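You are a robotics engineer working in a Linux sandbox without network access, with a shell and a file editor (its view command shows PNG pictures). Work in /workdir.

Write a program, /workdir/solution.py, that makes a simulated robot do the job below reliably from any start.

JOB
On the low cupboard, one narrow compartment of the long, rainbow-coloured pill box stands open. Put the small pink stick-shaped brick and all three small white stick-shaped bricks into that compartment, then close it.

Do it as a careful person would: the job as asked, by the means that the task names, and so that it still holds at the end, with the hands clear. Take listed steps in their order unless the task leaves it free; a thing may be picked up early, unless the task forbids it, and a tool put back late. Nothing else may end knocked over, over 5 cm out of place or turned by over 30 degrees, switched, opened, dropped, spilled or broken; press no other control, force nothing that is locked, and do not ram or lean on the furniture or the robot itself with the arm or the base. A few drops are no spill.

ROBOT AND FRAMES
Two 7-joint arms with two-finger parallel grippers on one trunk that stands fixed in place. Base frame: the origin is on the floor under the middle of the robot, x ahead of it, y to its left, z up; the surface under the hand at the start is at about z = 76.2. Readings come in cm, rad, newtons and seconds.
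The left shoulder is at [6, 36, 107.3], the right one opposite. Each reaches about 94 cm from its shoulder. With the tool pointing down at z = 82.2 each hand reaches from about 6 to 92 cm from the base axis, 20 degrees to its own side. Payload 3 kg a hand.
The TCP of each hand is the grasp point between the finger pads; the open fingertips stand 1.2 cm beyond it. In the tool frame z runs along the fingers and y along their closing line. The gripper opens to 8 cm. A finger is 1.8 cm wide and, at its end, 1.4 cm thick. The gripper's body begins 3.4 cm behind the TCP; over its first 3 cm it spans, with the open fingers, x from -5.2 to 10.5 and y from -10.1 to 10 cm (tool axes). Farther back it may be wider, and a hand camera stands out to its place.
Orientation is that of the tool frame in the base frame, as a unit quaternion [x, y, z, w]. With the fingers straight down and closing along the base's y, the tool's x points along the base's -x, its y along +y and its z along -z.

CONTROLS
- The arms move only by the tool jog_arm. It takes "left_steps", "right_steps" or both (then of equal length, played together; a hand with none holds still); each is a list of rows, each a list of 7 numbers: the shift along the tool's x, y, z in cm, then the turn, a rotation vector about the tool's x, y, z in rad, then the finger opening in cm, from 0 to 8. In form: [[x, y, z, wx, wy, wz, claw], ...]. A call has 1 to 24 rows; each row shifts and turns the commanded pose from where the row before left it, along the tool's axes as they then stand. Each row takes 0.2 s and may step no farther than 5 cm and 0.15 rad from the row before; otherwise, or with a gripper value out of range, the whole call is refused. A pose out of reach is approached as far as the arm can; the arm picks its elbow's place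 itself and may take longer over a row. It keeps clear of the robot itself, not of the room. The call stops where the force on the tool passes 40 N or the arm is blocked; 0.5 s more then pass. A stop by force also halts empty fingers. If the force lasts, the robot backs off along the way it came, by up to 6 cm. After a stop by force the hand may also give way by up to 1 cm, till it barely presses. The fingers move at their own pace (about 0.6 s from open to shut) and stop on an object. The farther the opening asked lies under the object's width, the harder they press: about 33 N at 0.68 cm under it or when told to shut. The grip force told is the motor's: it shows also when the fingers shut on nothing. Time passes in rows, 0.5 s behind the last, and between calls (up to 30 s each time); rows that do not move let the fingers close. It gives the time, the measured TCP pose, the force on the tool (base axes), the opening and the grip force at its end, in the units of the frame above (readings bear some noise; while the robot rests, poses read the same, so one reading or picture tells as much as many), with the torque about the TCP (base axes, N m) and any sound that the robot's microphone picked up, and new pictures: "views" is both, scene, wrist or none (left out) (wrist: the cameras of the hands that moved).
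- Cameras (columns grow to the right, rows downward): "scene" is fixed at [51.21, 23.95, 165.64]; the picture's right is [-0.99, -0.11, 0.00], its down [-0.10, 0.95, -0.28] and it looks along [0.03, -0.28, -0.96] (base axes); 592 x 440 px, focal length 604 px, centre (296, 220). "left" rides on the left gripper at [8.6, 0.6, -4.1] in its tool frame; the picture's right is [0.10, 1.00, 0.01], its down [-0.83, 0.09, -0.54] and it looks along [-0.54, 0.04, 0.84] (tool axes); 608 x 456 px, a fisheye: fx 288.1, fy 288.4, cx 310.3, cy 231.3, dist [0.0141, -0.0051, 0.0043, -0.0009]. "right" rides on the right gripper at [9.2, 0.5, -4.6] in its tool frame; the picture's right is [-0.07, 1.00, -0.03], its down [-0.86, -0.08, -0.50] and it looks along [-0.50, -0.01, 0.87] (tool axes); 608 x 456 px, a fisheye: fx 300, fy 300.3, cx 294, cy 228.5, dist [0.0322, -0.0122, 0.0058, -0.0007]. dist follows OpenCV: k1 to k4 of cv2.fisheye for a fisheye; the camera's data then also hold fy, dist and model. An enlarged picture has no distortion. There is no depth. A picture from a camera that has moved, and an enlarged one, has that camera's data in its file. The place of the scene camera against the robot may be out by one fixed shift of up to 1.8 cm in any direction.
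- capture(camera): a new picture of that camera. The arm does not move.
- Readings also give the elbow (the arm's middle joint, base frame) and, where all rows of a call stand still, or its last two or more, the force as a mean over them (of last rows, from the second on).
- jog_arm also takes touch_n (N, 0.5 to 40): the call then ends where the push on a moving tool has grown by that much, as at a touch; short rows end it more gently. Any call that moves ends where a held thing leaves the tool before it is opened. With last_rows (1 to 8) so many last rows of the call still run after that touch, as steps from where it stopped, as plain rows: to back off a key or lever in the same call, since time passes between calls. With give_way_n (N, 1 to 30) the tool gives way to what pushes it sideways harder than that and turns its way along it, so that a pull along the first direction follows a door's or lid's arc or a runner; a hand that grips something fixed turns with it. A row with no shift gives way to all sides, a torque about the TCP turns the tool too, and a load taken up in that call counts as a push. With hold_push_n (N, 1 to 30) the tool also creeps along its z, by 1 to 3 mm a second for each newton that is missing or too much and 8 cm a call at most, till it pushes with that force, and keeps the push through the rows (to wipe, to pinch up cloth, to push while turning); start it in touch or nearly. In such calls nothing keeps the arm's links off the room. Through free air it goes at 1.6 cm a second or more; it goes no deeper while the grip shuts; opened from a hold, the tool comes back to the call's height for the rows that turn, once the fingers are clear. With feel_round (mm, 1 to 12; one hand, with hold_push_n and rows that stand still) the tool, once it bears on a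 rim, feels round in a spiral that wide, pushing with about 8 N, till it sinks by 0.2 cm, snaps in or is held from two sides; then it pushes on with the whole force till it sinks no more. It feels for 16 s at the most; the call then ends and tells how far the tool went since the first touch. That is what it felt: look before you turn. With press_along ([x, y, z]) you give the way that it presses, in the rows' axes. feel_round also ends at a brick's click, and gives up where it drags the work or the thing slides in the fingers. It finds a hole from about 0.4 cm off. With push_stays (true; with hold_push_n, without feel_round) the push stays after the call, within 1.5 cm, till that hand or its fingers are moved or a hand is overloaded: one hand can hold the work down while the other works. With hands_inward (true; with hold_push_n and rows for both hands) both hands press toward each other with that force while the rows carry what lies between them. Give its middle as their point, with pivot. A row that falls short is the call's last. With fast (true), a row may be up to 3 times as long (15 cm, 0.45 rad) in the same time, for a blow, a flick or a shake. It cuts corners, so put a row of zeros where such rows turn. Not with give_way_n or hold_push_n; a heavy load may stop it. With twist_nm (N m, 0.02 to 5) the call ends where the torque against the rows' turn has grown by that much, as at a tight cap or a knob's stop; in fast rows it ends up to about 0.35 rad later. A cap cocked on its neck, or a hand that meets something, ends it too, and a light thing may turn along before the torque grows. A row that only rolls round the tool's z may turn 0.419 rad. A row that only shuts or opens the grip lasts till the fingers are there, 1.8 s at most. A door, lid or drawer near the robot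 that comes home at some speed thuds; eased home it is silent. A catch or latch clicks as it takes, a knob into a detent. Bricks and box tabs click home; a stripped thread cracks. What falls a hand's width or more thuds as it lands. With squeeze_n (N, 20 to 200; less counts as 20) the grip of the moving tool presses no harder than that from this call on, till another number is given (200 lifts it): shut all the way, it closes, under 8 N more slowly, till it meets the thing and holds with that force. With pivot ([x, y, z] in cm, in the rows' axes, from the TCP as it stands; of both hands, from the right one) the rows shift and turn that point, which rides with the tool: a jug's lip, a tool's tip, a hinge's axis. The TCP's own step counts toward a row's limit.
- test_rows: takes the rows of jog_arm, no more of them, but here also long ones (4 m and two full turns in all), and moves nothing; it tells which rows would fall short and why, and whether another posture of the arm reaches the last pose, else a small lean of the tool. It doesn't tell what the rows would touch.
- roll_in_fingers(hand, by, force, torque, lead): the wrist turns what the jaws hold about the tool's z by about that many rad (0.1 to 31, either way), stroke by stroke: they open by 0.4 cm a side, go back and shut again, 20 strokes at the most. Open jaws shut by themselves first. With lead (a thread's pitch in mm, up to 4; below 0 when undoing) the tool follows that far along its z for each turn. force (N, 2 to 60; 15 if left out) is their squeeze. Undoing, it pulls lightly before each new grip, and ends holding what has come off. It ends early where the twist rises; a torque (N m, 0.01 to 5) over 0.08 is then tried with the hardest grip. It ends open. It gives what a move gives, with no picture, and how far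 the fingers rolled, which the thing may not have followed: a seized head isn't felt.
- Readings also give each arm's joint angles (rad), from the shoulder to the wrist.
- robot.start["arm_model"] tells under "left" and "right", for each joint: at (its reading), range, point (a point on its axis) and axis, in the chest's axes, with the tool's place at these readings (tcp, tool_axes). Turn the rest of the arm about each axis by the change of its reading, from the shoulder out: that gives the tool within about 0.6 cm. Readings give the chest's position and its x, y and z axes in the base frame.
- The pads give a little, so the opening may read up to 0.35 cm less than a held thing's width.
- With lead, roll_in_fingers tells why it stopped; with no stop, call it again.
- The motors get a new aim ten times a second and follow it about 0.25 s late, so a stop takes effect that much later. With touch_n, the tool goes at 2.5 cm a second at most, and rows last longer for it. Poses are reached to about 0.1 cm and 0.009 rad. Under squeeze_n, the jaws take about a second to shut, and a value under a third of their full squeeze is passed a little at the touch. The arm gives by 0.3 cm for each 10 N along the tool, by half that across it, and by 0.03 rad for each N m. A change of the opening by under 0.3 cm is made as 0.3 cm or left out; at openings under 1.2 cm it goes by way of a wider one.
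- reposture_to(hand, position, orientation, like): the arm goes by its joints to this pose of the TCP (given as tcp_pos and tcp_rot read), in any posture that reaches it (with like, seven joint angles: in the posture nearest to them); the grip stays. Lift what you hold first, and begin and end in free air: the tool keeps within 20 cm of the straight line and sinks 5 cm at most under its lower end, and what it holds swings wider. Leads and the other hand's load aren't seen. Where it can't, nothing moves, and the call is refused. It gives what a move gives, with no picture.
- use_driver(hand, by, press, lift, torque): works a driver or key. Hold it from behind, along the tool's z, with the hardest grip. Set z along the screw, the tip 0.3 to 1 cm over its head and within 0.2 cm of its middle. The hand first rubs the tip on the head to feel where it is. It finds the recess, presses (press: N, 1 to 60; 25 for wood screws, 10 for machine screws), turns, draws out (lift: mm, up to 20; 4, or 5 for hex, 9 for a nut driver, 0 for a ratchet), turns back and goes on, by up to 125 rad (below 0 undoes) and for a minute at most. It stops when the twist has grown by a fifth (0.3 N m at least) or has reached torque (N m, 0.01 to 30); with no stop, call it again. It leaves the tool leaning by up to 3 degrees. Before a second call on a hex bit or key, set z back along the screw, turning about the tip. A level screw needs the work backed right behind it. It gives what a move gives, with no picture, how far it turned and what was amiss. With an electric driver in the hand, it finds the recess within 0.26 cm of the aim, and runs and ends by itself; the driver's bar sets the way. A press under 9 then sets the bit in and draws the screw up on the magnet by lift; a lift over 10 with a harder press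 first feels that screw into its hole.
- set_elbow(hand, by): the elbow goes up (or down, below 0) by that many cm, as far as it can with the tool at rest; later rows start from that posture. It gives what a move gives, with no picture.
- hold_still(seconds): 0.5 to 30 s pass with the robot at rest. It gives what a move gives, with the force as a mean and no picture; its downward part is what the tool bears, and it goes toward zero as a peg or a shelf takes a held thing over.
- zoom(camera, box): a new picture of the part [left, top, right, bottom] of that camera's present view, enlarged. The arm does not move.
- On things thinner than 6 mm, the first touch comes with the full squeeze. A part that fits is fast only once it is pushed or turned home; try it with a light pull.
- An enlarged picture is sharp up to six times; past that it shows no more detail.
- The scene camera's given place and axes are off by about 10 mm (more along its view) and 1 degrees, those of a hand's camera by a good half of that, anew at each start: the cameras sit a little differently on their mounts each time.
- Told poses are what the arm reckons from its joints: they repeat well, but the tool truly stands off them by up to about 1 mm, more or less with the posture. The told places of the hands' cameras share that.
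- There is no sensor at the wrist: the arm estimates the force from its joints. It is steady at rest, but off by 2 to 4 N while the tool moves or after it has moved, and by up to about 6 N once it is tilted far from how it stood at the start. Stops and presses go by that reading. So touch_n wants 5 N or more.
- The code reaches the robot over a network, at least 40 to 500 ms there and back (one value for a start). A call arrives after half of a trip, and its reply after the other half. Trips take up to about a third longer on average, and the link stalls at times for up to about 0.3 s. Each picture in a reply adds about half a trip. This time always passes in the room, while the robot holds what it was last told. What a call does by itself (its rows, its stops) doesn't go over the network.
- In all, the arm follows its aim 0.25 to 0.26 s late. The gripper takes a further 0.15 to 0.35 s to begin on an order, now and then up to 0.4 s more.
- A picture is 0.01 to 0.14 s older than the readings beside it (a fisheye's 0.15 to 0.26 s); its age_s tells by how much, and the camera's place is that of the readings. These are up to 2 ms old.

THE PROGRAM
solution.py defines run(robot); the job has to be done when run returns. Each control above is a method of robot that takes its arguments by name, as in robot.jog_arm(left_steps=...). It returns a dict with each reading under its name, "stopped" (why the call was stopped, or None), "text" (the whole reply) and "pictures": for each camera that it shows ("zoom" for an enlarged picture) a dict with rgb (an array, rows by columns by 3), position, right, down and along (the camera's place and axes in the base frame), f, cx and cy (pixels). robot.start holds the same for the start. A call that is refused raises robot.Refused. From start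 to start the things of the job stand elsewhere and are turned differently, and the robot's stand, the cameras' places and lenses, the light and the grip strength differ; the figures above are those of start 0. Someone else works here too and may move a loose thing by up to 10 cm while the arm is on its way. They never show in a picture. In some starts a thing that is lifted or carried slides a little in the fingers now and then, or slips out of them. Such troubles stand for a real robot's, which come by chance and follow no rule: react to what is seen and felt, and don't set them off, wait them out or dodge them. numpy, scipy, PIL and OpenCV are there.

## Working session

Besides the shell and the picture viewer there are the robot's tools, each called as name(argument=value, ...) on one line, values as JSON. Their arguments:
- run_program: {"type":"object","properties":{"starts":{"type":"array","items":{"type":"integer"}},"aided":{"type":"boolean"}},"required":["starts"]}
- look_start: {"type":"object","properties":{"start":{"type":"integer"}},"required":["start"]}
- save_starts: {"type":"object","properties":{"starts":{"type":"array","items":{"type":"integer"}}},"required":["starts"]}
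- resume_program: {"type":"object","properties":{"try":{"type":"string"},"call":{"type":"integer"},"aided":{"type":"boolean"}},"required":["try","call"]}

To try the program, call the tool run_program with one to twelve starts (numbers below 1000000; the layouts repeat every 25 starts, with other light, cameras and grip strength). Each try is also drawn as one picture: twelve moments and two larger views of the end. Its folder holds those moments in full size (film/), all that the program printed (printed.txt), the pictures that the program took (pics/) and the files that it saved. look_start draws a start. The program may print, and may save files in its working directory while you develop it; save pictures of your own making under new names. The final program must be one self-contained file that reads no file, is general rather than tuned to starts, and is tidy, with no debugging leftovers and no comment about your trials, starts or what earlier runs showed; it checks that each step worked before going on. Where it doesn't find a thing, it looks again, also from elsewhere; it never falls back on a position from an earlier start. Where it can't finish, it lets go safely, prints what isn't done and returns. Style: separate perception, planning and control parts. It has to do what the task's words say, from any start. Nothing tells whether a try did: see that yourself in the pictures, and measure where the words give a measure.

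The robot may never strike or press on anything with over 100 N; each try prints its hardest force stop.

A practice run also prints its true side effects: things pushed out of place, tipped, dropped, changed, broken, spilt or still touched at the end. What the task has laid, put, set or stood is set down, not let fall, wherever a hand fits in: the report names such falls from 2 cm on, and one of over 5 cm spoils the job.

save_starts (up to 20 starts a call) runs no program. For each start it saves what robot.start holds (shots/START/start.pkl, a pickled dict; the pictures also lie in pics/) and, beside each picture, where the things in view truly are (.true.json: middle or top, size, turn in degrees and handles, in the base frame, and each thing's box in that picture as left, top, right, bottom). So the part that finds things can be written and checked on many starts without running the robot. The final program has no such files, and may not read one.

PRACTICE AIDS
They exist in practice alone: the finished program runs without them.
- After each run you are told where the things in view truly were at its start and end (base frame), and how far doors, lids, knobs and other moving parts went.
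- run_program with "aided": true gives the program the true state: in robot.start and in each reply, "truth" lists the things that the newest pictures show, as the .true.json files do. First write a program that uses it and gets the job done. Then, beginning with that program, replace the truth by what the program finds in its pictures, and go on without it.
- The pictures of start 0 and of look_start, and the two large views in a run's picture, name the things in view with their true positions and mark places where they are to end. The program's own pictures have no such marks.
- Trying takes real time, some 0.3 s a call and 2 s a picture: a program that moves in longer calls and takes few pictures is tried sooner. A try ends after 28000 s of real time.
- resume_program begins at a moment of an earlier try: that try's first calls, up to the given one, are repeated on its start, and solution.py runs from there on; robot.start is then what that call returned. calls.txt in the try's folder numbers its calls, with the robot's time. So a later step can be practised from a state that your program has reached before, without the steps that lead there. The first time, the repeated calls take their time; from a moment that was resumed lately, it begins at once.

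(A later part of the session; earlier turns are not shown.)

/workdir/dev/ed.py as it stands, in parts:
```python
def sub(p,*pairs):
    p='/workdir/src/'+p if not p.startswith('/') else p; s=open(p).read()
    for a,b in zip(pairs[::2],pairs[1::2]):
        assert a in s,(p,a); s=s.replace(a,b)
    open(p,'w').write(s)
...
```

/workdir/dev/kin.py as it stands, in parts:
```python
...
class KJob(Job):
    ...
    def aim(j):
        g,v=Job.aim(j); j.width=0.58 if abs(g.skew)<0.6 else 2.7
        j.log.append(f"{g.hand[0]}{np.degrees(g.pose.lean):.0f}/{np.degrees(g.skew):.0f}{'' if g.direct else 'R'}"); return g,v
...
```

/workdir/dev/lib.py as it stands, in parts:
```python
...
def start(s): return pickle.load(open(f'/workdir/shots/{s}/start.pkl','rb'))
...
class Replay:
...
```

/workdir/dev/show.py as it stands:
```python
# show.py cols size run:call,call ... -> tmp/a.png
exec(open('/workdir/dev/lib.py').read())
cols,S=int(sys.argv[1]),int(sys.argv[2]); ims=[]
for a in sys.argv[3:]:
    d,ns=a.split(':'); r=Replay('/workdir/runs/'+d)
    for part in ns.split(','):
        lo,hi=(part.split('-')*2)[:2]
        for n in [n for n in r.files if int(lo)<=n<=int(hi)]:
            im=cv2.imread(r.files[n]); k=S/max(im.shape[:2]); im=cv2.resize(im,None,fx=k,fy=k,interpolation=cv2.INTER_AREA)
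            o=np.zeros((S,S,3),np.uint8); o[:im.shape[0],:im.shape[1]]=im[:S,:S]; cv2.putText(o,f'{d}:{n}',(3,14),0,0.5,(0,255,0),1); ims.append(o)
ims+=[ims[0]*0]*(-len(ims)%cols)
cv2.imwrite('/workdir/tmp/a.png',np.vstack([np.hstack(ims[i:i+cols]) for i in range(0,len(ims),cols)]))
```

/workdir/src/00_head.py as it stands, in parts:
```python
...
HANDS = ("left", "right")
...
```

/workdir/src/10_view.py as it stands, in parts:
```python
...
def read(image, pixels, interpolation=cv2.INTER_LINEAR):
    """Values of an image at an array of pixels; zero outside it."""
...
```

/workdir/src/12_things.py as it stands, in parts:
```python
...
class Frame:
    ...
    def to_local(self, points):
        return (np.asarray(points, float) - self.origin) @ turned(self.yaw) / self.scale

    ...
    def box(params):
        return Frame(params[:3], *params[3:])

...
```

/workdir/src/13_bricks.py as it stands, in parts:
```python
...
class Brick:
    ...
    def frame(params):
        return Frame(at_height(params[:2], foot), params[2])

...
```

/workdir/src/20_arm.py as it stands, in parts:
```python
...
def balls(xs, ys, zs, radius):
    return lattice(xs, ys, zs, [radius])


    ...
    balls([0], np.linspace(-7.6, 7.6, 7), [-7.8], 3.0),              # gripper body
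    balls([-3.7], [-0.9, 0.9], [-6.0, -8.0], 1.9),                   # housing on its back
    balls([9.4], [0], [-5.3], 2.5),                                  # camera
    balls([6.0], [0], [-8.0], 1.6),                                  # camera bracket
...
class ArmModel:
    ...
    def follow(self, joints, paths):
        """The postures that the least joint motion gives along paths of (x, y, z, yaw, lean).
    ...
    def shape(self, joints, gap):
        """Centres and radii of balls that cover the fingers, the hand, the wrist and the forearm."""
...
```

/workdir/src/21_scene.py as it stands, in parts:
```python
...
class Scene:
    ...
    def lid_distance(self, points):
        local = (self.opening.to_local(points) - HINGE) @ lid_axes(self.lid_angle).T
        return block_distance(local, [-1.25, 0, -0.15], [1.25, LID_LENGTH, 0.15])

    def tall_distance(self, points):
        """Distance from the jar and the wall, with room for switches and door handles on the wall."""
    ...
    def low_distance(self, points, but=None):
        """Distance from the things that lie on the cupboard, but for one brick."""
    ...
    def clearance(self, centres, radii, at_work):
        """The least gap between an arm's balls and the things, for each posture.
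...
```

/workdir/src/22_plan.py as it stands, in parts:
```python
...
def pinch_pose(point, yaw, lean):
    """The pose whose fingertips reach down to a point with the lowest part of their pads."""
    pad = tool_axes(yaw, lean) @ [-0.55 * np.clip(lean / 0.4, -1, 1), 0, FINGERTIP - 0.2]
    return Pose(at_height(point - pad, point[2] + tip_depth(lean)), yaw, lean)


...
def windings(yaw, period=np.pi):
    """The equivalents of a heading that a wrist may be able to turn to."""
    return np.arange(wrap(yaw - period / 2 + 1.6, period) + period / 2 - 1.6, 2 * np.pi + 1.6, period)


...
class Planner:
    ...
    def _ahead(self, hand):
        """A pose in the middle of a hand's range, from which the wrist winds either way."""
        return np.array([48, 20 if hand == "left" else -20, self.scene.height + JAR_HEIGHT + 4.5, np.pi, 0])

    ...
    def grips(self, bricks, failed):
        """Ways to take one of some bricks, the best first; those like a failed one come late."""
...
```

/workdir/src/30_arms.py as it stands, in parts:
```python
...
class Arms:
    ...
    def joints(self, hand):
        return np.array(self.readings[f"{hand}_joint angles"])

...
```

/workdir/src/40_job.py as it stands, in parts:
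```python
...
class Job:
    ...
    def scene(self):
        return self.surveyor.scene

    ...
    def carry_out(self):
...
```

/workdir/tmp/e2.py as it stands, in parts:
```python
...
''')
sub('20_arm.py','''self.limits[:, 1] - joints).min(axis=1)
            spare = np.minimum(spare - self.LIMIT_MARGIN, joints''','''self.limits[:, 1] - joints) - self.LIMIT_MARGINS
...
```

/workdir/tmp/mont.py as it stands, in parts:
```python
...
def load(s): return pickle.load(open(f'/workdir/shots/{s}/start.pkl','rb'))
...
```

```bash
cd /workdir; cat dev/kin.py dev/build.py dev/ed.py dev/hooks.py dev/wrap.py dev/lib.py dev/t8.py dev/t9.py dev/scenes.py; ls runs | tail -30
```

```text
# kinematic dry run of the job's planning: kin.py seed0 seed1 [layouts]
exec(open('/workdir/dev/lib.py').read())
import io,contextlib,traceback
SC=pickle.load(open('/workdir/tmp/scenes.pkl','rb'))
def make(s,seed):
    d=SC[s]; top=Frame(**d['top']); sc=Scene(top,Frame(**d['box']),3,d['jar']); sc.grid=Grid(d['low'],d['low']+104,0.2); sc.room=d['room']
    sc.bricks=[Brick(c,Frame(**f)) for c,f in d['bricks']]
    if seed:
        rng=np.random.default_rng(seed*100+s)
        for i,b in enumerate(sc.bricks):
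            while 1:
                f=Frame(b.frame.origin+heading(rng.uniform(0,7))*rng.uniform(3,10),rng.uniform(0,3.14)); p=f.to_base(lattice([-1.4,0,1.4],[-.35,.35],[0.1]))
                if sc.low_distance(p,b).min()>1.0 and sc.edge_distance(p).min()>2 and sc.tall_distance(p).min()>3: break
            sc.bricks[i]=Brick(b.colour,f)
    return sc
class KArms(Arms):
    def _play(s,hand,poses,**o):
        q,spare=s.models[hand].follow(s.joints(hand),np.array([[p.values for p in poses]]))
        c=Planner(s,replace(s.job.scene,lid_angle=0.0) if o.get('touch_n') and s.claw[hand]==0 and not s.job.grip else s.job.scene)
        cl=c.scene.clearance(*s.models[hand].shape(q[0],s.gap(hand)),True); s.least=min(s.least,cl.min())
        r=s.readings=dict(s.readings); r[hand+'_joint angles']=q[0,-1]; r[hand+'_tcp_pos']=poses[-1].position; r[hand+'_tcp_rot']=Rotation.from_matrix(poses[-1].axes).as_quat(); r['stopped']=None
        if s.claw[hand]>0: r[hand+'_finger_gap']=s.claw[hand]
        elif 'squeeze_n' in o: r[hand+'_finger_gap']=s.job.width if poses[-1].position[2]<s.job.scene.height+2.5 else 0
        if s.job.grip: s.high=max(s.high,max(p.position[2] for p in poses)-s.job.scene.height-1.2); s.out=min(s.out,min(s.job.scene.edge_distance(p.position) for p in poses))
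        s.aim[hand],s.aim_axes[hand]=poses[-1],poses[-1].axes
        return spare.min()>-0.2
    def touch_down(s,hand,depth,force=6): return s.job.expect
    def raise_elbow(s,hand): pass
class KJob(Job):
    def __init__(j,s,seed):
        j.log=[]; robot=type('R',(),{'start':start(s),'Refused':KeyError}); Job.__init__(j,robot); j.arms=a=KArms(robot); a.job=j; a.least=a.out=9; a.high=0
        S=j.surveyor; S.scene=make(s,seed); j.all=list(S.scene.bricks)
        j.cameras.calibrate=lambda h:1; j.cameras.wide=j.cameras.outlook=j.cameras.close_up=lambda *a:None
        S.overview=lambda *a:None; S.refit_box=lambda *a:0; S.refit_brick=lambda v,b:b; S.scan=lambda *a:None; S.lid_is_shut=lambda *a:True; S.held_offset=lambda *a:0.0
    def missing(j): return []
    def settle(j,hand,pose,*a,**k):
        j.expect=pose.position[2]-tip_depth(pose.lean); r=Job.settle(j,hand,pose,*a,**k); j.arms._play(hand,[pose]); return r
    def aim(j):
        g,v=Job.aim(j); j.width=0.58 if abs(g.skew)<0.6 else 2.7
        j.log.append(f"{g.hand[0]}{np.degrees(g.pose.lean):.0f}/{np.degrees(g.skew):.0f}{'' if g.direct else 'R'}"); return g,v
if __name__=='__main__' and len(sys.argv)>2:
  lid_cover=lambda *a:1
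  for seed in range(int(sys.argv[1]),int(sys.argv[2])):
    for s in map(int,sys.argv[3:]) if sys.argv[3:] else sorted(SC):
        t=time.time(); j=KJob(s,seed); o=io.StringIO()
        try:
            with contextlib.redirect_stdout(o): j.carry_out()
        except Exception: o.write(traceback.format_exc()[-300:])
        L=o.getvalue().replace('Looking again, because','').split('\n')
        print(seed,s,'OK ' if j.shut and len(j.stowed)==4 else 'BAD',' '.join(j.log),f'cl{j.arms.least:.1f} hi{j.arms.high:.0f} ed{j.arms.out:.0f} {time.time()-t:.0f}s',len(L)-1 or '',*dict.fromkeys(L),flush=True)
import glob,sys
s=''.join(open(f).read() for f in sorted(glob.glob('/workdir/src/*.py')))
if 'final' not in sys.argv:
    s+=open('/workdir/dev/wrap.py').read().replace('exec(_HOOKS)',open('/workdir/dev/hooks.py').read())
open(sys.argv[sys.argv.index('-o')+1] if '-o' in sys.argv else '/workdir/solution.py','w').write(s)
compile(s,'solution.py','exec'); print(len(s.split('\n')),'lines')
def sub(p,*pairs):
    p='/workdir/src/'+p if not p.startswith('/') else p; s=open(p).read()
    for a,b in zip(pairs[::2],pairs[1::2]):
        assert a in s,(p,a); s=s.replace(a,b)
    open(p,'w').write(s)
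def between(p,a,b,new):
    p='/workdir/src/'+p; s=open(p).read(); i=s.index(a); j=s.index(b,i) if b else len(s)
    open(p,'w').write(s[:i]+new+s[j:])
_G = globals()
_trace(_G, 'fit_box', lambda r, a: _fmt(r) + _boxerr(r[0]))
_trace(_G, 'find_top')
_trace(_G, 'find_jar', lambda r, a: _fmt(r) + str([r[0][:2] - t['centre'][:2] for t in _tb_('glass storage jar')]))
_trace(Surveyor, 'refit_brick')
_trace(Job, 'settle')
_trace(Cameras, 'calibrate', lambda r, a: f"{a[1]} {r:.2f} {a[0].corrections[a[1]][:3]}")
_trace(Surveyor, 'scan', lambda r, a: _fmt(a[0].scene.bricks))
_trace(Surveyor, 'overview', lambda r, a: f'compartment {a[0].scene.compartment}')
_trace(Surveyor, 'refit_box')
_trace(Planner, 'route')
_trace(Planner, 'grips', lambda r, a: _fmt(r[:2]) + str(len(r)))
_trace(Planner, 'relays', lambda r, a: _fmt(r[:2]) + str(len(r)))
_trace(Planner, 'lid_strokes', lambda r, a: a[1] + _fmt([(s[0], c) for s, c in r[:2]]))
for _n in [n for n, f in vars(Job).items() if callable(f) and not n.startswith('__') and n not in ('go','missing','holding','check_hold','rise','make_way','settle','let_go')]:
    _trace(Job, _n, None, lambda a: _fmt(a[1:]))


# ---------------- development wrapper (not part of the final program) ----------------
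import pickle as _pk, time as _tm, traceback as _tb, functools as _ft
np.set_printoptions(precision=2, suppress=True, linewidth=200)
_S = {'truth': None, 'n': 0, 'log': None, 'rec': [], 'job': None, 'depth': 0}
def _log(*a):
    print(f"[{_S['n']}]" + ' ' * _S['depth'], *a, file=_S['log'], flush=True)
def _strip(r):
    r = dict(r); r['pictures'] = {k: {a: b for a, b in p.items() if a != 'rgb'} for k, p in (r.get('pictures') or {}).items()}
    return r
class _Proxy:
    def __init__(s, r):
        s._r = r; s.start = r.start; s.Refused = r.Refused; _S['truth'] = r.start.get('truth')
        _S['rec'].append(('start', {}, dict(r.start)))
    def __getattr__(s, name):
        def call(**k):
            _S['n'] += 1
            try: r = getattr(s._r, name)(**k)
            except s.Refused as e:
                _log('REFUSED', name, e); _S['rec'].append((name, k, str(e))); raise
            _S['rec'].append((name, k, _strip(r)))
            if r.get('truth'): _S['truth'] = r['truth']
            if name == 'jog_arm':
                for h in HANDS:
                    if h + '_steps' in k:
                        _log('  jog', h[0], len(k[h + '_steps']), r[h + '_tcp_pos'], 'F', r[h + '_contact_force'], 'gap', r[h + '_finger_gap'], 't', r['clock'], r['stopped'] or '', r.get('sound') or '')
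            return r
        return call
def _fmt(v):
    if isinstance(v, Frame): return f"F({v.origin} {np.degrees(v.yaw):.1f} s{v.scale:.3f})"
    if isinstance(v, Pose): return f"P({v.position} {np.degrees(v.yaw):.0f} {np.degrees(v.lean):.0f})"
    if isinstance(v, Brick): return f"{v.colour}({v.frame.origin} {np.degrees(v.frame.yaw):.0f} q{v.score:.2f}{_err(v)})"
    if isinstance(v, Grip): return f"G({v.hand} {_fmt(v.pose)} gap{v.gap:.1f} skew={np.degrees(v.skew):.0f} direct={v.direct})"
    if isinstance(v, (list, tuple)): return '[' + ', '.join(_fmt(x) for x in v[:7]) + (f'..{len(v)}' if len(v) > 7 else '') + ']'
    if isinstance(v, (float, np.floating)): return f"{v:.2f}"
    if isinstance(v, (View, dict)): return '.'
    return str(v)[:80]
def _tb_(name): return [t for t in _S['truth'] or [] if t['name'] == name]
def _err(b):
    T = _tb_('four-stud brick')
    if not T: return ''
    t = min(T, key=lambda t: np.linalg.norm(np.array(t['centre'][:2]) - b.frame.origin[:2]))
    return f" err{b.frame.origin[:2] - t['centre'][:2]} {np.degrees(wrap(b.frame.yaw - np.radians(t['yaw']), np.pi)):.0f}"
def _boxerr(b):
    T = _tb_('parts box')
    return f"err{b.origin - T[0]['top'] + [0, 0, 0.16]} {np.degrees(wrap(b.yaw - np.radians(T[0]['yaw']))):.1f}" if T else ''
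def _trace(owner, name, show=lambda r, a: _fmt(r), args=None):
    f = owner[name] if isinstance(owner, dict) else getattr(owner, name, None)
    if f is None: return
    @_ft.wraps(f)
    def g(*a, **k):
        t = _tm.process_time()
        if args: _log('>', name, args(a))
        _S['depth'] += 1
        try: r = f(*a, **k)
        except Setback as e:
            _log('!', name, e); raise
        finally: _S['depth'] -= 1
        if show: _log(name, show(r, a), f'({_tm.process_time() - t:.1f}s)')
        return r
    if isinstance(owner, dict): owner[name] = g
    else: setattr(owner, name, g)
exec(_HOOKS)
_run = run
def run(robot, logname='log.txt'):
    _S.update(n=0, log=open(logname, 'w'), rec=[], depth=0)
    t = _tm.time()
    try: _run(_Proxy(robot))
    except Exception:
        _log(_tb.format_exc()); print(_tb.format_exc()[-500:])
    finally:
        if logname == 'log.txt': _pk.dump(_S['rec'], open('rec.pkl', 'wb'))
        _log('real', _tm.time() - t)
import glob,pickle,json,sys,time,os
PADGEO=(-0.56,0.99,0.937,0.862)
for _f in sorted(glob.glob('/workdir/src/[0-8]*.py')): exec(compile(open(_f).read(),_f,'exec'))
np.set_printoptions(precision=2,suppress=True,linewidth=160)
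class Fr:
    def __init__(s,st,h): s.position=np.array(st[h+'_tcp_pos']); s.axes=Rotation.from_quat(st[h+'_tcp_rot']).as_matrix()
    def to_base(s,p): return s.position+np.asarray(p)@s.axes.T
def start(s): return pickle.load(open(f'/workdir/shots/{s}/start.pkl','rb'))
def truth(s): return sum([json.load(open(f'/workdir/shots/{s}/pics/000_{c}.true.json'))['things'] for c in('scene','left','right')],[])
def fake_zoom(v,pts,n=608):
    l=(np.asarray(pts)-v.position)@v.axes.T; t=l[:,:2]/l[:,2:]; lo,hi=t.min(0),t.max(0); f=n/(hi-lo).max(); c=n/2-f*(lo+hi)/2
    u,w=np.meshgrid(np.arange(n),np.arange(n)); rays=np.dstack([(u-c[0]+.5)/f,(w-c[1]+.5)/f,u*0+1])@v.axes
    return View(dict(rgb=read(v.rgb,v.project(v.position+rays)),position=v.position,right=v.axes[0],down=v.axes[1],along=v.axes[2],f=f,cx=c[0],cy=c[1]))
def hide_fingers(v,P,gap=8):
    for s in(-1,1):
        v.hide(P.to_base(lattice([-1.1,1.1],[s*(gap/2-.2),s*(gap/2+1.7)],[-0.8,1.4])))
        v.hide(P.to_base(np.r_[lattice([-1.2,1.2],[s*(gap/2+.5),s*(gap/2+1.8)],[-0.4]),lattice([-1.2,1.2],[s*(gap/2+.5),s*(gap/2+3)],[-3.4])]))
class Done(BaseException): pass
class Replay:
    class Refused(Exception): pass
    def __init__(s,d,stop=10**9):
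        s.d=d; s.rec=pickle.load(open(d+'/rec.pkl','rb')); s.start=s.rec[0][2]; s.n=0; s.stop=stop
        fs=sorted(glob.glob(d+'/pics/*.png'),key=lambda f:int(os.path.basename(f).split('_')[0]))[3:]
        s.files=dict(zip([n for n,x in enumerate(s.rec) if n and isinstance(x[2],dict) and x[2]['pictures']],fs))
    def reply(s,n):
        r=dict(s.rec[n][2])
        r['pictures']={k:dict(p,rgb=cv2.imread(s.files[n])[...,::-1].copy()) for k,p in r['pictures'].items()}
        return r
    def state(s,n):
        while 'left_tcp_pos' not in s.rec[n][2]: n-=1
        return s.rec[n][2]
    def __getattr__(s,name):
        def call(**k):
            s.n+=1
            if s.n>=len(s.rec) or s.n>s.stop or s.rec[s.n][0]!=name: raise Done(f'at {s.n} {name}')
            return s.reply(s.n)
        return call
def replay(d,stop=10**9):
    r=Replay(d,stop); j=Job(r)
    try: j.carry_out()
    except Done as e: print('replay ended',e)
    return j,r
import sys; A=sys.argv[1:]; sys.argv=sys.argv[:1]
exec(open('/workdir/dev/kin.py').read())
for a in A:
    seed,s=map(int,a.split(',')); j=KJob(s,seed); P=j.planner
    for b in j.scene.bricks:
        if P.grips([b],[]): continue
        print('==',seed,s,b.frame.origin,'local',j.scene.top.to_local(b.frame.origin)[:2],'jar',np.linalg.norm(b.frame.origin-j.scene.jar).round(1),'box',j.scene.box.to_local(b.frame.origin)[:2])
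        for hand in HANDS:
            out=[]
            for lean in np.radians([-32,-24,-16,-8,0,16,32,40,48,56]):
                goals=np.array([pinch_pose(b.frame.origin,y,lean).values for y in windings(0,np.pi/18)]); st=j.arms.aim[hand].values; ah=P._ahead(hand); sh=np.linspace(0,1,7)[1:,None]
                paths=np.array([[*(st+(ah-st)*sh),*(ah+(g-ah)*sh),g,g] for g in goals]); q,sp=j.arms.models[hand].follow(j.arms.joints(hand),paths); sp=sp[:,-1]
                cl=P.clearance(hand,q[:,-1],2,True); i=np.argmax(np.minimum(sp*5,cl-0.6))
                if sp[i]>-1: out.append(f"{np.degrees(lean):.0f}:y{np.degrees(goals[i,3]):.0f} sp{sp[i]:.2f} q4={q[i,-1,3]:.2f} cl{cl[i]:.1f}")
            print(hand,' | '.join(out))
import sys; A=sys.argv[1:]; sys.argv=sys.argv[:1]
exec(open('/workdir/dev/kin.py').read())
lid_cover=lambda *a:1
play=KArms._play
def p2(s,hand,poses,**o):
    q0=s.joints(hand); q,spare=s.models[hand].follow(q0,np.array([[p.values for p in poses]])); a=s.aim[hand].values
    ok=play(s,hand,poses,**o)
    if not ok:
        i=spare[0].argmin(); print('SHORT',[f.name for f in traceback.extract_stack()[-5:-1]],hand,a,'->',poses[-1].values,'row',i,len(poses),spare[0][max(i-1,0):i+2],q0,q[0,i]); raise Done
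    return ok
KArms._play=p2
route=Planner.route; n=[0]
def r2(P,hand,goal,gap,keep_low=False):
    w=route(P,hand,goal,gap,keep_low)
    if not w:
        n[0]+=1; s=P.arms.aim[hand].values; way=list(P._routes(hand,s,goal.values,keep_low))[-1][0]
        q,sp=P.arms.models[hand].follow(P.arms.joints(hand),np.array([[s,*spaced(way,60)]])); cl=P.clearance(hand,q[0],gap,with_other=True); i=sp[0].argmin()
        if n[0]<3: print('NOROUTE',hand,s,goal.values,'spare',sp[0,0].round(2),i,sp[0,i].round(2),q[0,i],'cl',cl.argmin(),cl.min().round(1))
    return w
Planner.route=r2; KJob.MOST_ROUNDS=2
for a in A:
    seed,s=map(int,a.split(',')); j=KJob(s,seed); print('==',a); n[0]=0
    try: j.carry_out()
    except (Done,Setback): pass
# store the first surveyed scene of each layout (replayed with the run's own program)
import sys,glob,pickle,os,re,io,contextlib
exec(open('/workdir/dev/lib.py').read())
out=pickle.load(open('/workdir/tmp/scenes.pkl','rb')) if os.path.exists('/workdir/tmp/scenes.pkl') else {}
for d in sorted(glob.glob('/workdir/runs/*_start*')):
    s=int(d.split('start')[1])
    if s in out or s>19 or not os.path.exists(d+'/rec.pkl') or '006_' in d: continue
    G={}; exec(open(d+'/solution.py').read().split('# ---------------- development')[0],G)
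    j=G['Job'](Replay(d)); j.get_bearings(); j.survey(); sc=j.scene
    out[s]=dict(top=vars(sc.top),box=vars(sc.box),jar=sc.jar,bricks=[(b.colour,vars(b.frame)) for b in sc.bricks[:4]],low=sc.grid.low,room=sc.room)
pickle.dump(out,open('/workdir/tmp/scenes.pkl','wb')); print(sorted(out))
002_start0
003_start14
003_start5
004_start19
004_start5
005_start7
006_start0
006_start7
007_start2
007_start7
008_start0
008_start1
008_start11
008_start13
008_start14
008_start17
008_start19
008_start5
008_start8
008_start9
009_start8
```

```bash
cd /workdir; cat dev/iktest.py | head -40; cat > dev/t10.py <<'E'
exec(open('/workdir/dev/lib.py').read())
for d in sys.argv[1:]:
    r=Replay('/workdir/runs/'+d); print(d); last={}
    for n,(name,k,rep) in enumerate(r.rec):
        if not isinstance(rep,dict) or 'left_tcp_pos' not in rep: continue
        for h in HANDS:
            q=np.array(rep[h+'_joint angles'])
            if h not in last or np.abs(q-last[h]).max()>0.5:
                print(n,name[:4],h[0],q,np.array(rep[h+'_tcp_pos']).round(0)); last[h]=q
E
python dev/t10.py 008_start14 008_start5
```

```text
import pickle,numpy as np
from scipy.spatial.transform import Rotation as Rot
J,M=pickle.load(open('runs/005_start7/J.pkl','rb'))
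m=M['right']; chest=np.array(J[0]['chest position'])
def fk(q):
    R=np.eye(3);t=chest.copy();P=[];A=[]
    for i in range(7):
        p=np.array(m['point'][i]);a=np.array(m['axis'][i]);a/=np.linalg.norm(a)
        P.append(R@p+t);A.append(R@a)
        r=Rot.from_rotvec(a*(q[i]-m['at'][i])).as_matrix()
        t=t+R@(p-r@p);R=R@r
    return R@m['tcp']+t,R@np.array(m['tool_axes']).T,np.array(P),np.array(A)
def sim(q,p1,R1,W=np.ones(7),pull=0,home=None):
    p0,R0,_,_=fk(q);w=Rot.from_matrix(R0.T@R1).as_rotvec()
    n=int(np.ceil(max(np.linalg.norm(p1-p0)/4,np.linalg.norm(w)/.14)))
    for s in np.linspace(0,1,n+1)[1:]:
        pt=p0+(p1-p0)*s;Rt=R0@Rot.from_rotvec(w*s).as_matrix()
        for it in range(4):
            p,R,P,A=fk(q)
            Jm=np.vstack([np.cross(A,p-P).T/100,A.T])*W
            e=np.r_[(pt-p)/100,Rot.from_matrix(Rt@R.T).as_rotvec()]
            Ji=np.linalg.pinv(Jm)
            q=q+W*(Ji@e)
            if pull and it==0: q=q+(np.eye(7)-Ji@Jm)@(home-q)*pull
    return q
rg=np.array(m['range'])
for name,kw in [('plain',{})]+[(f'mid{p}',dict(pull=p,home=rg.mean(1))) for p in(.01,.03,.1,.3)]+[(f'home{p}',dict(pull=p,home=np.array(m['at']))) for p in(.003,.01,.03)]:
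    E=[];E0=[];Wr=[]
    for a,b in zip(J[:-1],J[1:]):
        q=sim(np.array(a['right_joint angles']),np.array(b['right_tcp_pos']),Rot.from_quat(b['right_tcp_rot']).as_matrix(),**kw)
        P=fk(q)[2];Pb=fk(np.array(b['right_joint angles']))[2]
        E.append(np.linalg.norm(P[3]-Pb[3])*np.sign(P[3][1]-Pb[3][1]));Wr.append(np.linalg.norm(P[4]-Pb[4]))
        E0.append(fk(np.array(b['right_joint angles']))[0]-b['right_tcp_pos'])
    print(name,np.round([np.mean(E),np.std(E),np.abs(E).max(),np.max(Wr)],2))
print(np.mean(E0,0),np.std(E0,0))
print([r['right_elbow'] for r in J[:6]])
import glob
for f in sorted(glob.glob('runs/005_start7/p0*pkl'))[3:]:
    s=pickle.load(open(f,'rb'))['state'];print(s['right_joint angles'],s['left_joint angles'])
008_start14
0 star l [ 0.21  0.04  0.09  2.16 -0.01  0.94  0.3 ] [ 58.  20. 102.]
0 star r [ 0.27 -0.2   0.11  2.28  0.03  1.06  0.36] [ 51. -18. 108.]
8 jog_ l [ 0.18 -0.29  0.21  2.27  0.07  1.15  1.15] [ 49.  18. 111.]
9 jog_ r [ 0.21  0.6   0.08  1.1  -0.04  1.44 -0.52] [ 76. -17. 111.]
21 jog_ l [-0.2  -0.81 -0.49  2.71 -0.37  1.2   0.29] [ 30.  58. 107.]
23 jog_ r [ 0.34  0.68  0.21  1.85 -0.22  0.63 -0.93] [61. -3. 80.]
31 jog_ r [ 0.19  0.62  0.12  1.08 -0.07  1.45 -0.5 ] [ 76. -17. 111.]
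33 jog_ l [ 0.15 -0.28  0.23  2.26  0.07  1.16  1.15] [ 49.  18. 111.]
45 jog_ l [-0.21 -0.8  -0.48  2.71 -0.36  1.2   0.28] [ 30.  58. 107.]
47 jog_ r [ 0.32  0.68  0.23  1.86 -0.25  0.64 -0.9 ] [61. -3. 80.]
54 jog_ r [ 0.43  0.93 -0.01  1.35  0.01  0.86  0.08] [73. -6. 80.]
63 jog_ r [ 0.76  0.89 -0.07  1.43  0.07  0.83  0.89] [61. 11. 80.]
70 jog_ r [ 0.39  0.92  0.02  1.36 -0.02  0.86  0.08] [73. -7. 80.]
79 jog_ r [ 0.72  0.61 -0.14  1.95  0.14  0.58  1.26] [57. -2. 80.]
86 jog_ r [ 0.37  0.92  0.07  1.36 -0.07  0.86  0.11] [73. -6. 80.]
95 jog_ r [ 0.38  0.65  0.28  1.92 -0.3   0.62 -0.59] [55.  2. 80.]
102 jog_ r [ 0.37  0.92  0.06  1.36 -0.05  0.85  0.09] [73. -7. 80.]
110 jog_ r [ 0.2   0.62  0.11  1.06 -0.07  1.46 -0.51] [ 76. -17. 111.]
112 jog_ l [ 0.13 -0.29  0.24  2.26  0.08  1.16  1.14] [ 49.  18. 112.]
124 jog_ l [-0.22 -0.8  -0.47  2.71 -0.35  1.2   0.28] [ 30.  58. 107.]
126 jog_ r [ 0.38  0.83  0.05  1.5  -0.1   0.54  0.14] [76. -5. 85.]
137 jog_ r [ 0.11 -0.47 -0.13  2.57 -0.1   0.93  0.33] [ 48. -37. 107.]
008_start5
0 star l [ 0.19  0.1   0.08  1.93 -0.01  1.11  0.27] [ 62.  21. 108.]
0 star r [ 0.15 -0.19  0.09  2.4   0.02  0.93  0.23] [ 51. -25. 103.]
8 jog_ r [ 0.09  0.49  0.03  1.29 -0.01  1.37 -0.63] [ 76. -28. 111.]
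9 jog_ l [ 0.25 -0.05  0.2   2.04  0.02  1.16  1.19] [ 54.  12. 111.]
21 jog_ l [-0.19 -0.81 -0.5   2.72 -0.39  1.19  0.3 ] [ 30.  58. 107.]
23 jog_ r [ 0.37  0.48  0.13  2.23 -0.14  0.44  0.21] [53. -9. 80.]
30 jog_ r [ 0.14  0.68  0.44  1.92 -0.47  0.64 -1.19] [58. -2. 80.]
31 jog_ r [ 0.07  0.83  0.58  1.74 -0.62  0.77 -1.94] [61.  1. 80.]
43 jog_ r [-0.13  0.44  0.42  1.41 -0.17  1.34 -0.84] [ 73. -22. 111.]
46 jog_ l [ 0.22 -0.04  0.21  2.02  0.    1.17  1.19] [ 55.  13. 111.]
58 jog_ l [-0.2  -0.82 -0.48  2.72 -0.38  1.21  0.29] [ 30.  58. 107.]
60 jog_ r [ 0.14  0.84  0.38  1.61 -0.4   0.78 -0.57] [67. -5. 80.]
67 jog_ r [ 0.04  0.88  0.65  1.69 -0.7   0.82 -1.9 ] [61.  2. 80.]
108 jog_ r [-0.16  0.4   0.6   1.5  -0.23  1.31 -1.27] [ 69. -14. 111.]
109 jog_ r [-0.15  0.52  0.38  1.27 -0.19  1.38 -0.54] [ 76. -28. 111.]
111 jog_ l [ 0.22 -0.05  0.22  2.03  0.01  1.16  1.19] [ 55.  13. 111.]
123 jog_ r [-0.74 -0.7   0.01  2.72  0.    1.13 -0.05] [ 30. -58. 107.]
125 jog_ l [ 0.34  0.55  0.24  1.95 -0.21  0.66  0.49] [58.  2. 84.]
136 jog_ l [-0.02 -0.5  -0.04  2.57 -0.03  1.06  0.19] [ 45.  39. 107.]
```

```bash
cd /workdir; python - <<'E'
exec(open('dev/ed.py').read())
sub('20_arm.py','balls([-3.7], [-0.9, 0.9], [-6.0, -8.0], 1.9), ','balls([-3.7], [-0.9, 0.9], [-5.3, -8.0], 1.9), ',
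 'balls([9.4], [0], [-5.3], 2.5),        ','balls([9.1], [-0.7, 0.7], [-6.2], 2.1),')
E
cat > dev/t11.py <<'E'
import sys; A=sys.argv[1:]; sys.argv=sys.argv[:1]
exec(open('/workdir/dev/kin.py').read())
lid_cover=lambda *a:1
KJob.MOST_ROUNDS=2
for a in A:
    seed,s=map(int,a.split(',')); j=KJob(s,seed)
    try: j.carry_out()
    except Setback as e: print(e)
    P=j.planner
    print(j.log,[j.arms.joints(h) for h in HANDS])
    for b in j.scene.bricks:
        print('==',seed,s,b.frame.origin,np.degrees(b.frame.yaw),'local',j.scene.top.to_local(b.frame.origin)[:2],'topyaw',np.degrees(j.scene.top.yaw),'jar',np.linalg.norm(b.frame.origin-j.scene.jar).round(1),'box',j.scene.box.to_local(b.frame.origin)[:2],len(P.grips([b],[])))
        for hand in HANDS:
            out=[]
            for lean in np.radians([-40,-32,-24,-16,-8,0,16,32,40,48,56]):
                goals=np.array([pinch_pose(b.frame.origin,y,lean).values for y in windings(0,np.pi/18)]); st=j.arms.aim[hand].values; ah=P._ahead(hand); sh=np.linspace(0,1,7)[1:,None]
                paths=np.array([[*(st+(ah-st)*sh),*(ah+(g-ah)*sh),g,g] for g in goals]); q,sp=j.arms.models[hand].follow(j.arms.joints(hand),paths); sp=sp[:,-1]
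                cl=P.clearance(hand,q[:,-1],2,True); i=np.argmax(np.minimum(sp*5,cl-0.6))
                if sp[i]>-1: out.append(f"{np.degrees(lean):.0f}:y{np.degrees(goals[i,3]):.0f} sp{sp[i]:.2f} q4={q[i,-1,3]:.2f} cl{cl[i]:.1f}")
            print(hand,' | '.join(out))
E
OMP_NUM_THREADS=1 python dev/t11.py 0,1; python - <<'E'
import pickle,numpy as np
s=pickle.load(open('/workdir/shots/0/start.pkl','rb')); print(s['arm_model']['left'])
E
```

```text
Looking again, because no hand can get at a brick.
Looking again, because no hand can get at a brick.
['l0/0', 'l0/0', 'r0/0'] [array([-0.57, -0.93,  0.25,  2.48,  0.2 ,  1.58, -0.24]), array([-0.17, -0.5 , -0.  ,  2.54, -0.  ,  1.1 ,  0.  ])]
== 0 1 [85.75  3.   75.28] 77.39281216513172 local [  3.82 -17.42] topyaw 52.0 jar 25.6 box [-14.84  -6.17] 0
left -40:y200 sp-0.01 q4=0.69 cl-1.3 | -32:y150 sp-0.05 q4=0.85 cl-0.6 | -24:y150 sp-0.12 q4=0.59 cl-0.2 | 32:y0 sp-0.08 q4=0.76 cl0.3 | 40:y-30 sp-0.14 q4=0.90 cl0.3 | 48:y290 sp-0.10 q4=0.77 cl0.5 | 56:y-30 sp-0.12 q4=0.76 cl-0.2
right -40:y230 sp-0.23 q4=0.46 cl-1.3 | 40:y380 sp-0.16 q4=0.58 cl-0.1 | 48:y390 sp-0.19 q4=0.65 cl0.5 | 56:y60 sp-0.11 q4=0.62 cl-0.2
{'at': [-0.03019, -0.21398, 0.02182, 2.50315, 0.00611, 0.85242, -0.01344], 'range': [[-2.86234, 2.86234], [-1.72788, 1.72788], [-2.86234, 2.86234], [0.10472, 3.03687], [-2.86234, 2.86234], [-0.57596, 3.12414], [-3.64774, 2.07694]], 'point': [[6.0, 36.0, 0.0], [6.0, 36.0, 0.0], [-0.71, 35.8, 30.88], [7.35, 35.86, 32.63], [41.69, 36.25, 13.57], [41.69, 36.25, 13.57], [50.49, 36.37, 2.87]], 'axis': [[0.0, 0.0, -1.0], [-0.0301, 0.9995, 0.0], [0.2123, 0.0064, -0.9772], [-0.0089, 1.0, 0.0046], [-0.7528, -0.0097, 0.6582], [-0.0129, 0.9999, 0.0001], [0.0, -0.0001, 1.0]], 'slides': [False, False, False, False, False, False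, False], 'tcp': [50.49, 36.37, -7.13], 'tool_axes': [[-1.0, 0.0005, 0.0], [0.0005, 1.0, 0.0001], [0.0, 0.0001, -1.0]]}
```

```bash
cd /workdir; cat > dev/t12.py <<'E'
import sys; A=sys.argv[1:]; sys.argv=sys.argv[:1]
exec(open('/workdir/dev/kin.py').read())
j=KJob(1,0); P=j.planner; sc=j.scene
print(sc.jar,sc.box)
b=max(sc.bricks,key=lambda b:b.frame.origin[0])
for hand in HANDS:
  for lean in np.radians([-32,-28,24,28,32,40,48]):
    goals=np.array([pinch_pose(b.frame.origin,y,lean).values for y in windings(0,np.pi/18)]); st=j.arms.aim[hand].values; ah=P._ahead(hand); sh=np.linspace(0,1,7)[1:,None]
    paths=np.array([[*(st+(ah-st)*sh),*(ah+(g-ah)*sh),g,g] for g in goals]); q,sp=j.arms.models[hand].follow(j.arms.joints(hand),paths); sp=sp[:,-1]; q=q[:,-1]
    for i in np.flatnonzero(sp>-0.12):
        c,r=j.arms.models[hand].shape(q[i:i+1],3.5); c=c[0]
        lo=(sc.low_distance(c)-r)[8:]; ta=sc.tall_distance(c)-r; h=(c[:,2]-sc.height-r)[8:]
        print(hand,np.degrees(lean).round(),np.degrees(goals[i,3]).round(),f'sp{sp[i]:.2f}',q[i],f'low {lo.min():.1f}@{lo.argmin()+8} tall {ta.min():.1f}@{ta.argmin()} h {h.min():.1f} lid {(sc.lid_distance(c)-r).min():.1f}')
print(len(r))
E
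OMP_NUM_THREADS=1 python dev/t12.py; python dev/show.py 2 600 008_start1:10-11
```

```text
[ 87.   -22.6   75.28] Frame(origin=array([70.14,  6.85, 75.28]), yaw=np.float64(2.505753295736222), scale=np.float64(1.0000001329890504))
left -32.0 120.0 sp-0.06 [ 0.13  1.49  0.57  0.67 -0.19  0.66 -0.84] low -2.1@46 tall 5.3@57 h -0.2 lid 5.7
left -32.0 130.0 sp0.01 [ 0.12  1.42  0.5   0.81 -0.24  0.51 -0.59] low -2.1@46 tall 6.0@57 h -0.2 lid 6.0
left -32.0 140.0 sp0.05 [ 0.16  1.38  0.41  0.88 -0.29  0.42 -0.32] low -1.0@46 tall 6.6@57 h -0.2 lid 6.4
left -32.0 150.0 sp0.08 [ 0.22  1.35  0.29  0.91 -0.34  0.37 -0.04] low -1.0@45 tall 7.1@57 h -0.2 lid 4.7
left -32.0 160.0 sp0.10 [ 0.29  1.33  0.17  0.91 -0.38  0.36  0.25] low -2.1@45 tall 7.8@57 h -0.2 lid 3.3
left -32.0 170.0 sp0.10 [ 0.35  1.33  0.07  0.89 -0.42  0.4   0.52] low -2.7@45 tall 8.7@57 h -0.2 lid 2.7
left -32.0 180.0 sp0.08 [ 0.41  1.34 -0.01  0.84 -0.45  0.48  0.76] low -2.7@45 tall 10.0@57 h -0.2 lid 2.7
left -32.0 190.0 sp0.04 [ 0.45  1.39 -0.06  0.74 -0.47  0.6   0.96] low -2.7@46 tall 9.5@34 h -0.2 lid 3.4
left -28.0 130.0 sp-0.03 [ 0.18  1.46  0.45  0.68 -0.22  0.63 -0.57] low -1.8@46 tall 6.0@57 h 0.6 lid 6.5
left -28.0 140.0 sp0.02 [ 0.2   1.4   0.37  0.78 -0.26  0.54 -0.32] low -0.9@46 tall 6.6@57 h 0.6 lid 6.4
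left -28.0 150.0 sp0.05 [ 0.24  1.37  0.28  0.82 -0.3   0.5  -0.06] low -0.9@45 tall 7.2@57 h 0.6 lid 4.7
left -28.0 160.0 sp0.07 [ 0.29  1.36  0.19  0.82 -0.33  0.49  0.2 ] low -2.0@45 tall 7.9@57 h 0.6 lid 3.4
left -28.0 170.0 sp0.06 [ 0.35  1.36  0.1   0.8  -0.37  0.52  0.44] low -2.0@46 tall 8.8@57 h 0.6 lid 2.8
left -28.0 180.0 sp0.04 [ 0.39  1.39  0.04  0.73 -0.39  0.6   0.67] low -2.0@46 tall 9.9@57 h 0.6 lid 2.8
left -28.0 190.0 sp-0.11 [ 0.43  1.47 -0.01  0.57 -0.4   0.73  0.85] low -2.0@46 tall 9.4@34 h 0.6 lid 3.5
left 24.0 -30.0 sp-0.08 [ 0.17  1.51  0.61  0.61 -0.69  0.72 -3.12] low 1.3@43 tall 6.3@57 h 2.9 lid 7.7
left 24.0 -20.0 sp-0.06 [ 0.2   1.49  0.53  0.62 -0.71  0.71 -2.89] low 0.8@43 tall 7.0@57 h 2.9 lid 7.3
left 24.0 -10.0 sp-0.11 [ 0.24  1.5   0.47  0.57 -0.72  0.75 -2.68] low 0.7@43 tall 8.1@57 h 2.9 lid 6.9
left 28.0 -40.0 sp-0.07 [ 0.07  1.5   0.72  0.74 -0.74  0.62 -3.31] low 1.5@43 tall 5.1@57 h 2.5 lid 7.3
left 28.0 -30.0 sp-0.03 [ 0.1   1.46  0.62  0.78 -0.77  0.57 -3.05] low 1.0@43 tall 5.7@57 h 2.5 lid 7.3
left 28.0 -20.0 sp-0.00 [ 0.15  1.43  0.52  0.78 -0.8   0.57 -2.79] low 0.4@43 tall 6.6@57 h 2.5 lid 6.8
left 28.0 -10.0 sp0.01 [ 0.2   1.42  0.44  0.76 -0.81  0.6  -2.56] low 0.2@43 tall 7.7@57 h 2.5 lid 6.4
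left 28.0 0.0 sp-0.00 [ 0.26  1.43  0.37  0.69 -0.81  0.67 -2.36] low 0.3@41 tall 9.1@57 h 2.5 lid 6.1
left 32.0 -40.0 sp-0.06 [ 0.01  1.49  0.74  0.84 -0.8   0.5  -3.27] low 1.3@43 tall 4.6@57 h 2.1 lid 6.7
left 32.0 -30.0 sp-0.01 [ 0.06  1.44  0.62  0.86 -0.84  0.46 -2.98] low 0.6@43 tall 5.3@57 h 2.1 lid 6.9
left 32.0 -20.0 sp0.03 [ 0.12  1.4   0.5   0.86 -0.88  0.46 -2.7 ] low 0.0@43 tall 6.3@57 h 2.1 lid 6.3
left 32.0 -10.0 sp0.05 [ 0.18  1.38  0.41  0.84 -0.9   0.5  -2.45] low -0.3@43 tall 7.6@57 h 2.1 lid 5.8
left 32.0 0.0 sp0.04 [ 0.24  1.38  0.33  0.8  -0.9   0.57 -2.24] low -0.1@41 tall 9.1@57 h 2.1 lid 5.5
left 32.0 10.0 sp0.01 [ 0.31  1.42  0.28  0.7  -0.89  0.68 -2.08] low -0.2@41 tall 9.5@40 h 2.1 lid 5.2
left 40.0 -40.0 sp-0.08 [-0.06  1.51  0.79  0.93 -0.94  0.32 -3.2 ] low 0.8@43 tall 3.9@57 h 1.3 lid 5.2
left 40.0 -30.0 sp-0.01 [ 0.02  1.44  0.61  0.94 -1.    0.26 -2.84] low -0.1@43 tall 4.5@57 h 1.3 lid 5.3
left 40.0 -20.0 sp0.05 [ 0.11  1.38  0.43  0.93 -1.05  0.26 -2.49] low -0.8@43 tall 5.7@57 h 1.3 lid 5.7
left 40.0 -10.0 sp0.08 [ 0.19  1.35  0.3   0.92 -1.09  0.32 -2.2 ] low -1.2@43 tall 7.6@57 h 1.3 lid 5.2
left 40.0 0.0 sp0.09 [ 0.26  1.34  0.23  0.9  -1.1   0.42 -1.98] low -1.0@41 tall 9.8@57 h 1.3 lid 4.5
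left 40.0 10.0 sp0.08 [ 0.32  1.35  0.19  0.84 -1.07  0.55 -1.83] low -1.1@41 tall 9.5@40 h 1.3 lid 4.1
left 40.0 20.0 sp0.02 [ 0.38  1.41  0.16  0.7  -1.02  0.72 -1.74] low -0.5@41 tall 8.6@40 h 1.3 lid 3.9
left 40.0 290.0 sp-0.09 [0.26 1.48 0.18 0.59 0.59 0.75 1.79] low 0.8@20 tall 4.3@53 h 1.3 lid 5.2
left 40.0 300.0 sp-0.09 [0.28 1.36 0.16 0.82 0.65 0.53 1.87] low 0.8@20 tall 5.5@48 h 1.3 lid 5.0
left 48.0 -30.0 sp-0.03 [ 0.03  1.46  0.52  0.93 -1.13  0.07 -2.66] low -0.4@43 tall 3.6@57 h 0.4 lid 3.7
left 48.0 -20.0 sp0.04 [ 0.17  1.39  0.25  0.91 -1.24  0.08 -2.17] low -1.2@43 tall 5.5@57 h 0.4 lid 4.3
left 48.0 -10.0 sp0.09 [ 0.25  1.34  0.14  0.91 -1.34  0.18 -1.83] low -2.0@43 tall 8.6@57 h 0.4 lid 3.5
left 48.0 0.0 sp0.11 [ 0.32  1.32  0.09  0.92 -1.34  0.32 -1.65] low -1.6@41 tall 10.5@33 h 0.4 lid 2.9
left 48.0 10.0 sp0.11 [ 0.37  1.32  0.07  0.89 -1.28  0.48 -1.56] low -1.7@41 tall 9.7@40 h 0.4 lid 3.0
left 48.0 20.0 sp0.06 [ 0.42  1.37  0.07  0.79 -1.19  0.66 -1.51] low -0.8@41 tall 8.5@40 h 0.4 lid 2.6
left 48.0 290.0 sp0.00 [0.21 1.43 0.26 0.72 0.75 0.67 1.58] low 0.2@20 tall 2.9@53 h 0.4 lid 4.8
left 48.0 300.0 sp0.08 [0.22 1.35 0.27 0.89 0.84 0.45 1.62] low 0.2@20 tall 5.0@48 h 0.4 lid 4.3
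left 48.0 310.0 sp0.08 [0.26 1.32 0.26 0.95 0.89 0.27 1.7 ] low 0.2@20 tall 6.0@34 h 0.4 lid 4.2
left 48.0 320.0 sp-0.07 [0.33 1.32 0.21 0.97 0.93 0.12 1.85] low -0.3@57 tall 6.9@34 h 0.4 lid 2.4
right 48.0 360.0 sp-0.09 [ 0.41  1.51  0.14  0.59 -1.13  0.45 -1.88] low -1.6@41 tall 10.5@33 h 0.4 lid 2.1
right 48.0 370.0 sp-0.08 [ 0.35  1.51  0.21  0.65 -1.14  0.31 -2.05] low -1.7@41 tall 9.7@40 h 0.4 lid 3.2
right 48.0 380.0 sp-0.11 [ 0.27  1.54  0.35  0.65 -1.09  0.21 -2.37] low -0.8@41 tall 8.5@40 h 0.4 lid 3.7
64
```

View /workdir/tmp/a.png

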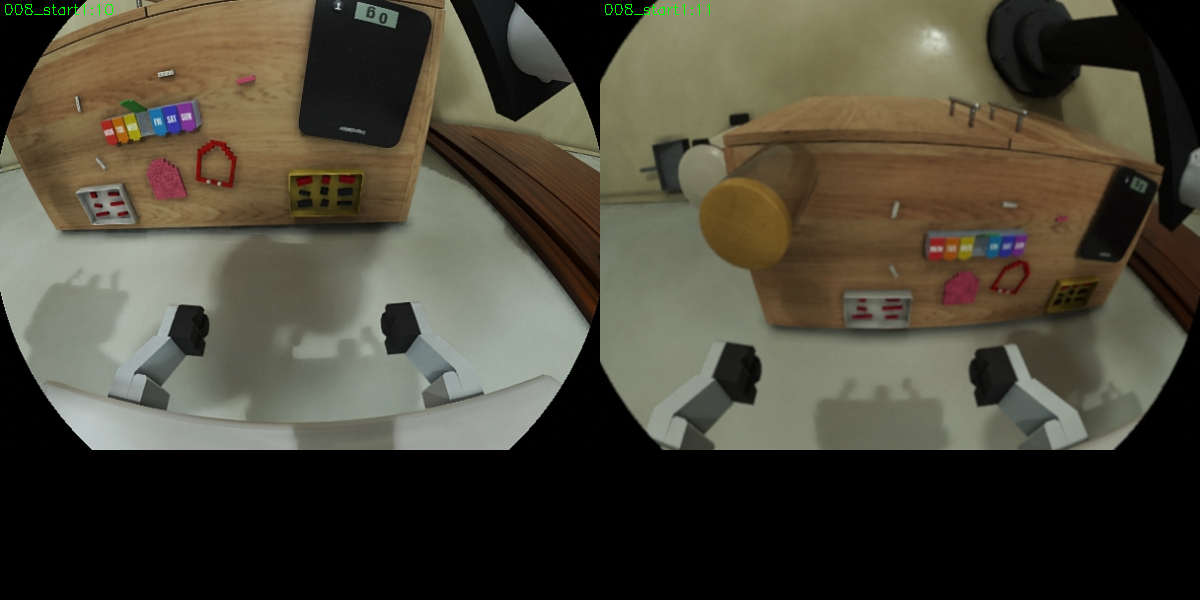

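```bash
cd /workdir; grep -n -A22 "> shut_lid" runs/008_start14/log.txt | cut -c1-200; grep -h -i "click\|thud" runs/00[78]*/log.txt | cut -c1-220 | head; grep -n "> put_in" -A3 runs/008_start14/log.txt | grep jog | cut -c1-60; ls runs/008_start14
```

```text
171:[123]  > shut_lid []
172-[123]   lid_strokes left[[P([79.46 -4.04 84.88] 20 32), 4.20]] (0.1s)
173-[123]   lid_strokes right[[P([80.42 -3.69 85.07] 200 -16), 2.31], [P([80.91 -3.52 85.06] 200 -8), 2.31]] (0.1s)
174-[123]   route [P([ 48.87  18.02 111.55] 226 0), P([ 30.    58.   111.55] 220 0), P([ 30.    58.   107.35] 220 0)] (0.0s)
175-[124]     jog l 18 [29.95, 57.99, 107.15] F [-1.5, 0.1, 2.2] gap 8.0 t 204.0  
176-[125]     jog r 1 [76.33, -16.89, 111.33] F [-0.7, 0.6, 0.2] gap 0.0 t 207.1  
177-[125]   route [P([ 76.33 -16.84 111.35] 226 0), P([ 76.1   -5.24 111.35] 200 -16), P([76.1  -5.24 84.69] 200 -16)] (0.0s)
178-[126]     jog r 16 [76.2, -5.22, 84.81] F [0.3, 0.2, 1.1] gap 0.0 t 211.0  
179-[127]    fit_box [F([74.81 -5.71 75.35] 289.6 s0.979), 0.92]err[-0.09 -0.11  0.01] -0.4 (0.1s)
180-[127]   refit_box 0.29 (0.2s)
181-[128]     jog r 3 [80.14, -3.91, 85.03] F [0.1, 1.1, -0.1] gap 0.0 t 213.7  
182-[129]     jog r 5 [81.04, -3.52, 81.69] F [-0.2, -0.2, -0.2] gap 0.0 t 216.6  
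183-[130]     jog r 15 [74.24, -5.95, 80.15] F [-0.3, 0.8, 1.2] gap 0.0 t 220.7  
184-[131]     jog r 2 [74.18, -5.95, 81.65] F [0.3, 0.7, 0.3] gap 0.0 t 221.8  
185-[132]      jog r 3 [73.87, -6.11, 80.14] F [-0.7, -0.1, 1.0] gap 0.0 t 223.3  
186-[133]      jog r 15 [73.86, -6.09, 79.34] F [-0.3, 0.8, 1.0] gap 0.0 t 227.1 stopped in row 15 (right hand): the force on the tool changed by as much as was asked; the commanded pose now lies on t
187-[133]   settle 0.17 (0.0s)
188-[134]     jog r 7 [73.85, -6.09, 79.34] F [-0.3, 1.4, 1.3] gap 0.0 t 229.4 stopped in row 7 (right hand): the force on the tool changed by as much as was asked; the commanded pose now lies on the 
189-[135]     jog r 4 [73.87, -6.09, 83.22] F [-0.1, 0.5, 0.0] gap 0.0 t 230.9  
190-[136]  route [P([ 73.79  -6.07 107.35] 200 -16), P([ 30.   -58.   107.35] 140 0), P([ 30.   -58.   107.35] 140 0)] (0.1s)
191-[137]    jog r 24 [47.57, -37.21, 107.24] F [0.1, -0.6, 0.0] gap 0.0 t 236.8  
192-[138]    jog r 10 [30.14, -58.01, 107.27] F [-0.1, 0.5, 1.0] gap 0.0 t 239.5  
193-[138] real 298.93340373039246
72-[54]      jog r 19 [73.0, -5.77, 80.25] F [-0.7, 0.1, -0.
98-[70]      jog r 13 [73.28, -6.82, 80.25] F [0.8, -0.2, 0.
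124-[86]      jog r 18 [72.98, -5.9, 80.3] F [0.5, 0.3, 1.1]
150-[102]      jog r 17 [73.35, -6.83, 80.25] F [-0.6, 0.7, 
calls.txt
film
film.png
log.txt
pics
printed.txt
rec.pkl
solution.py
```

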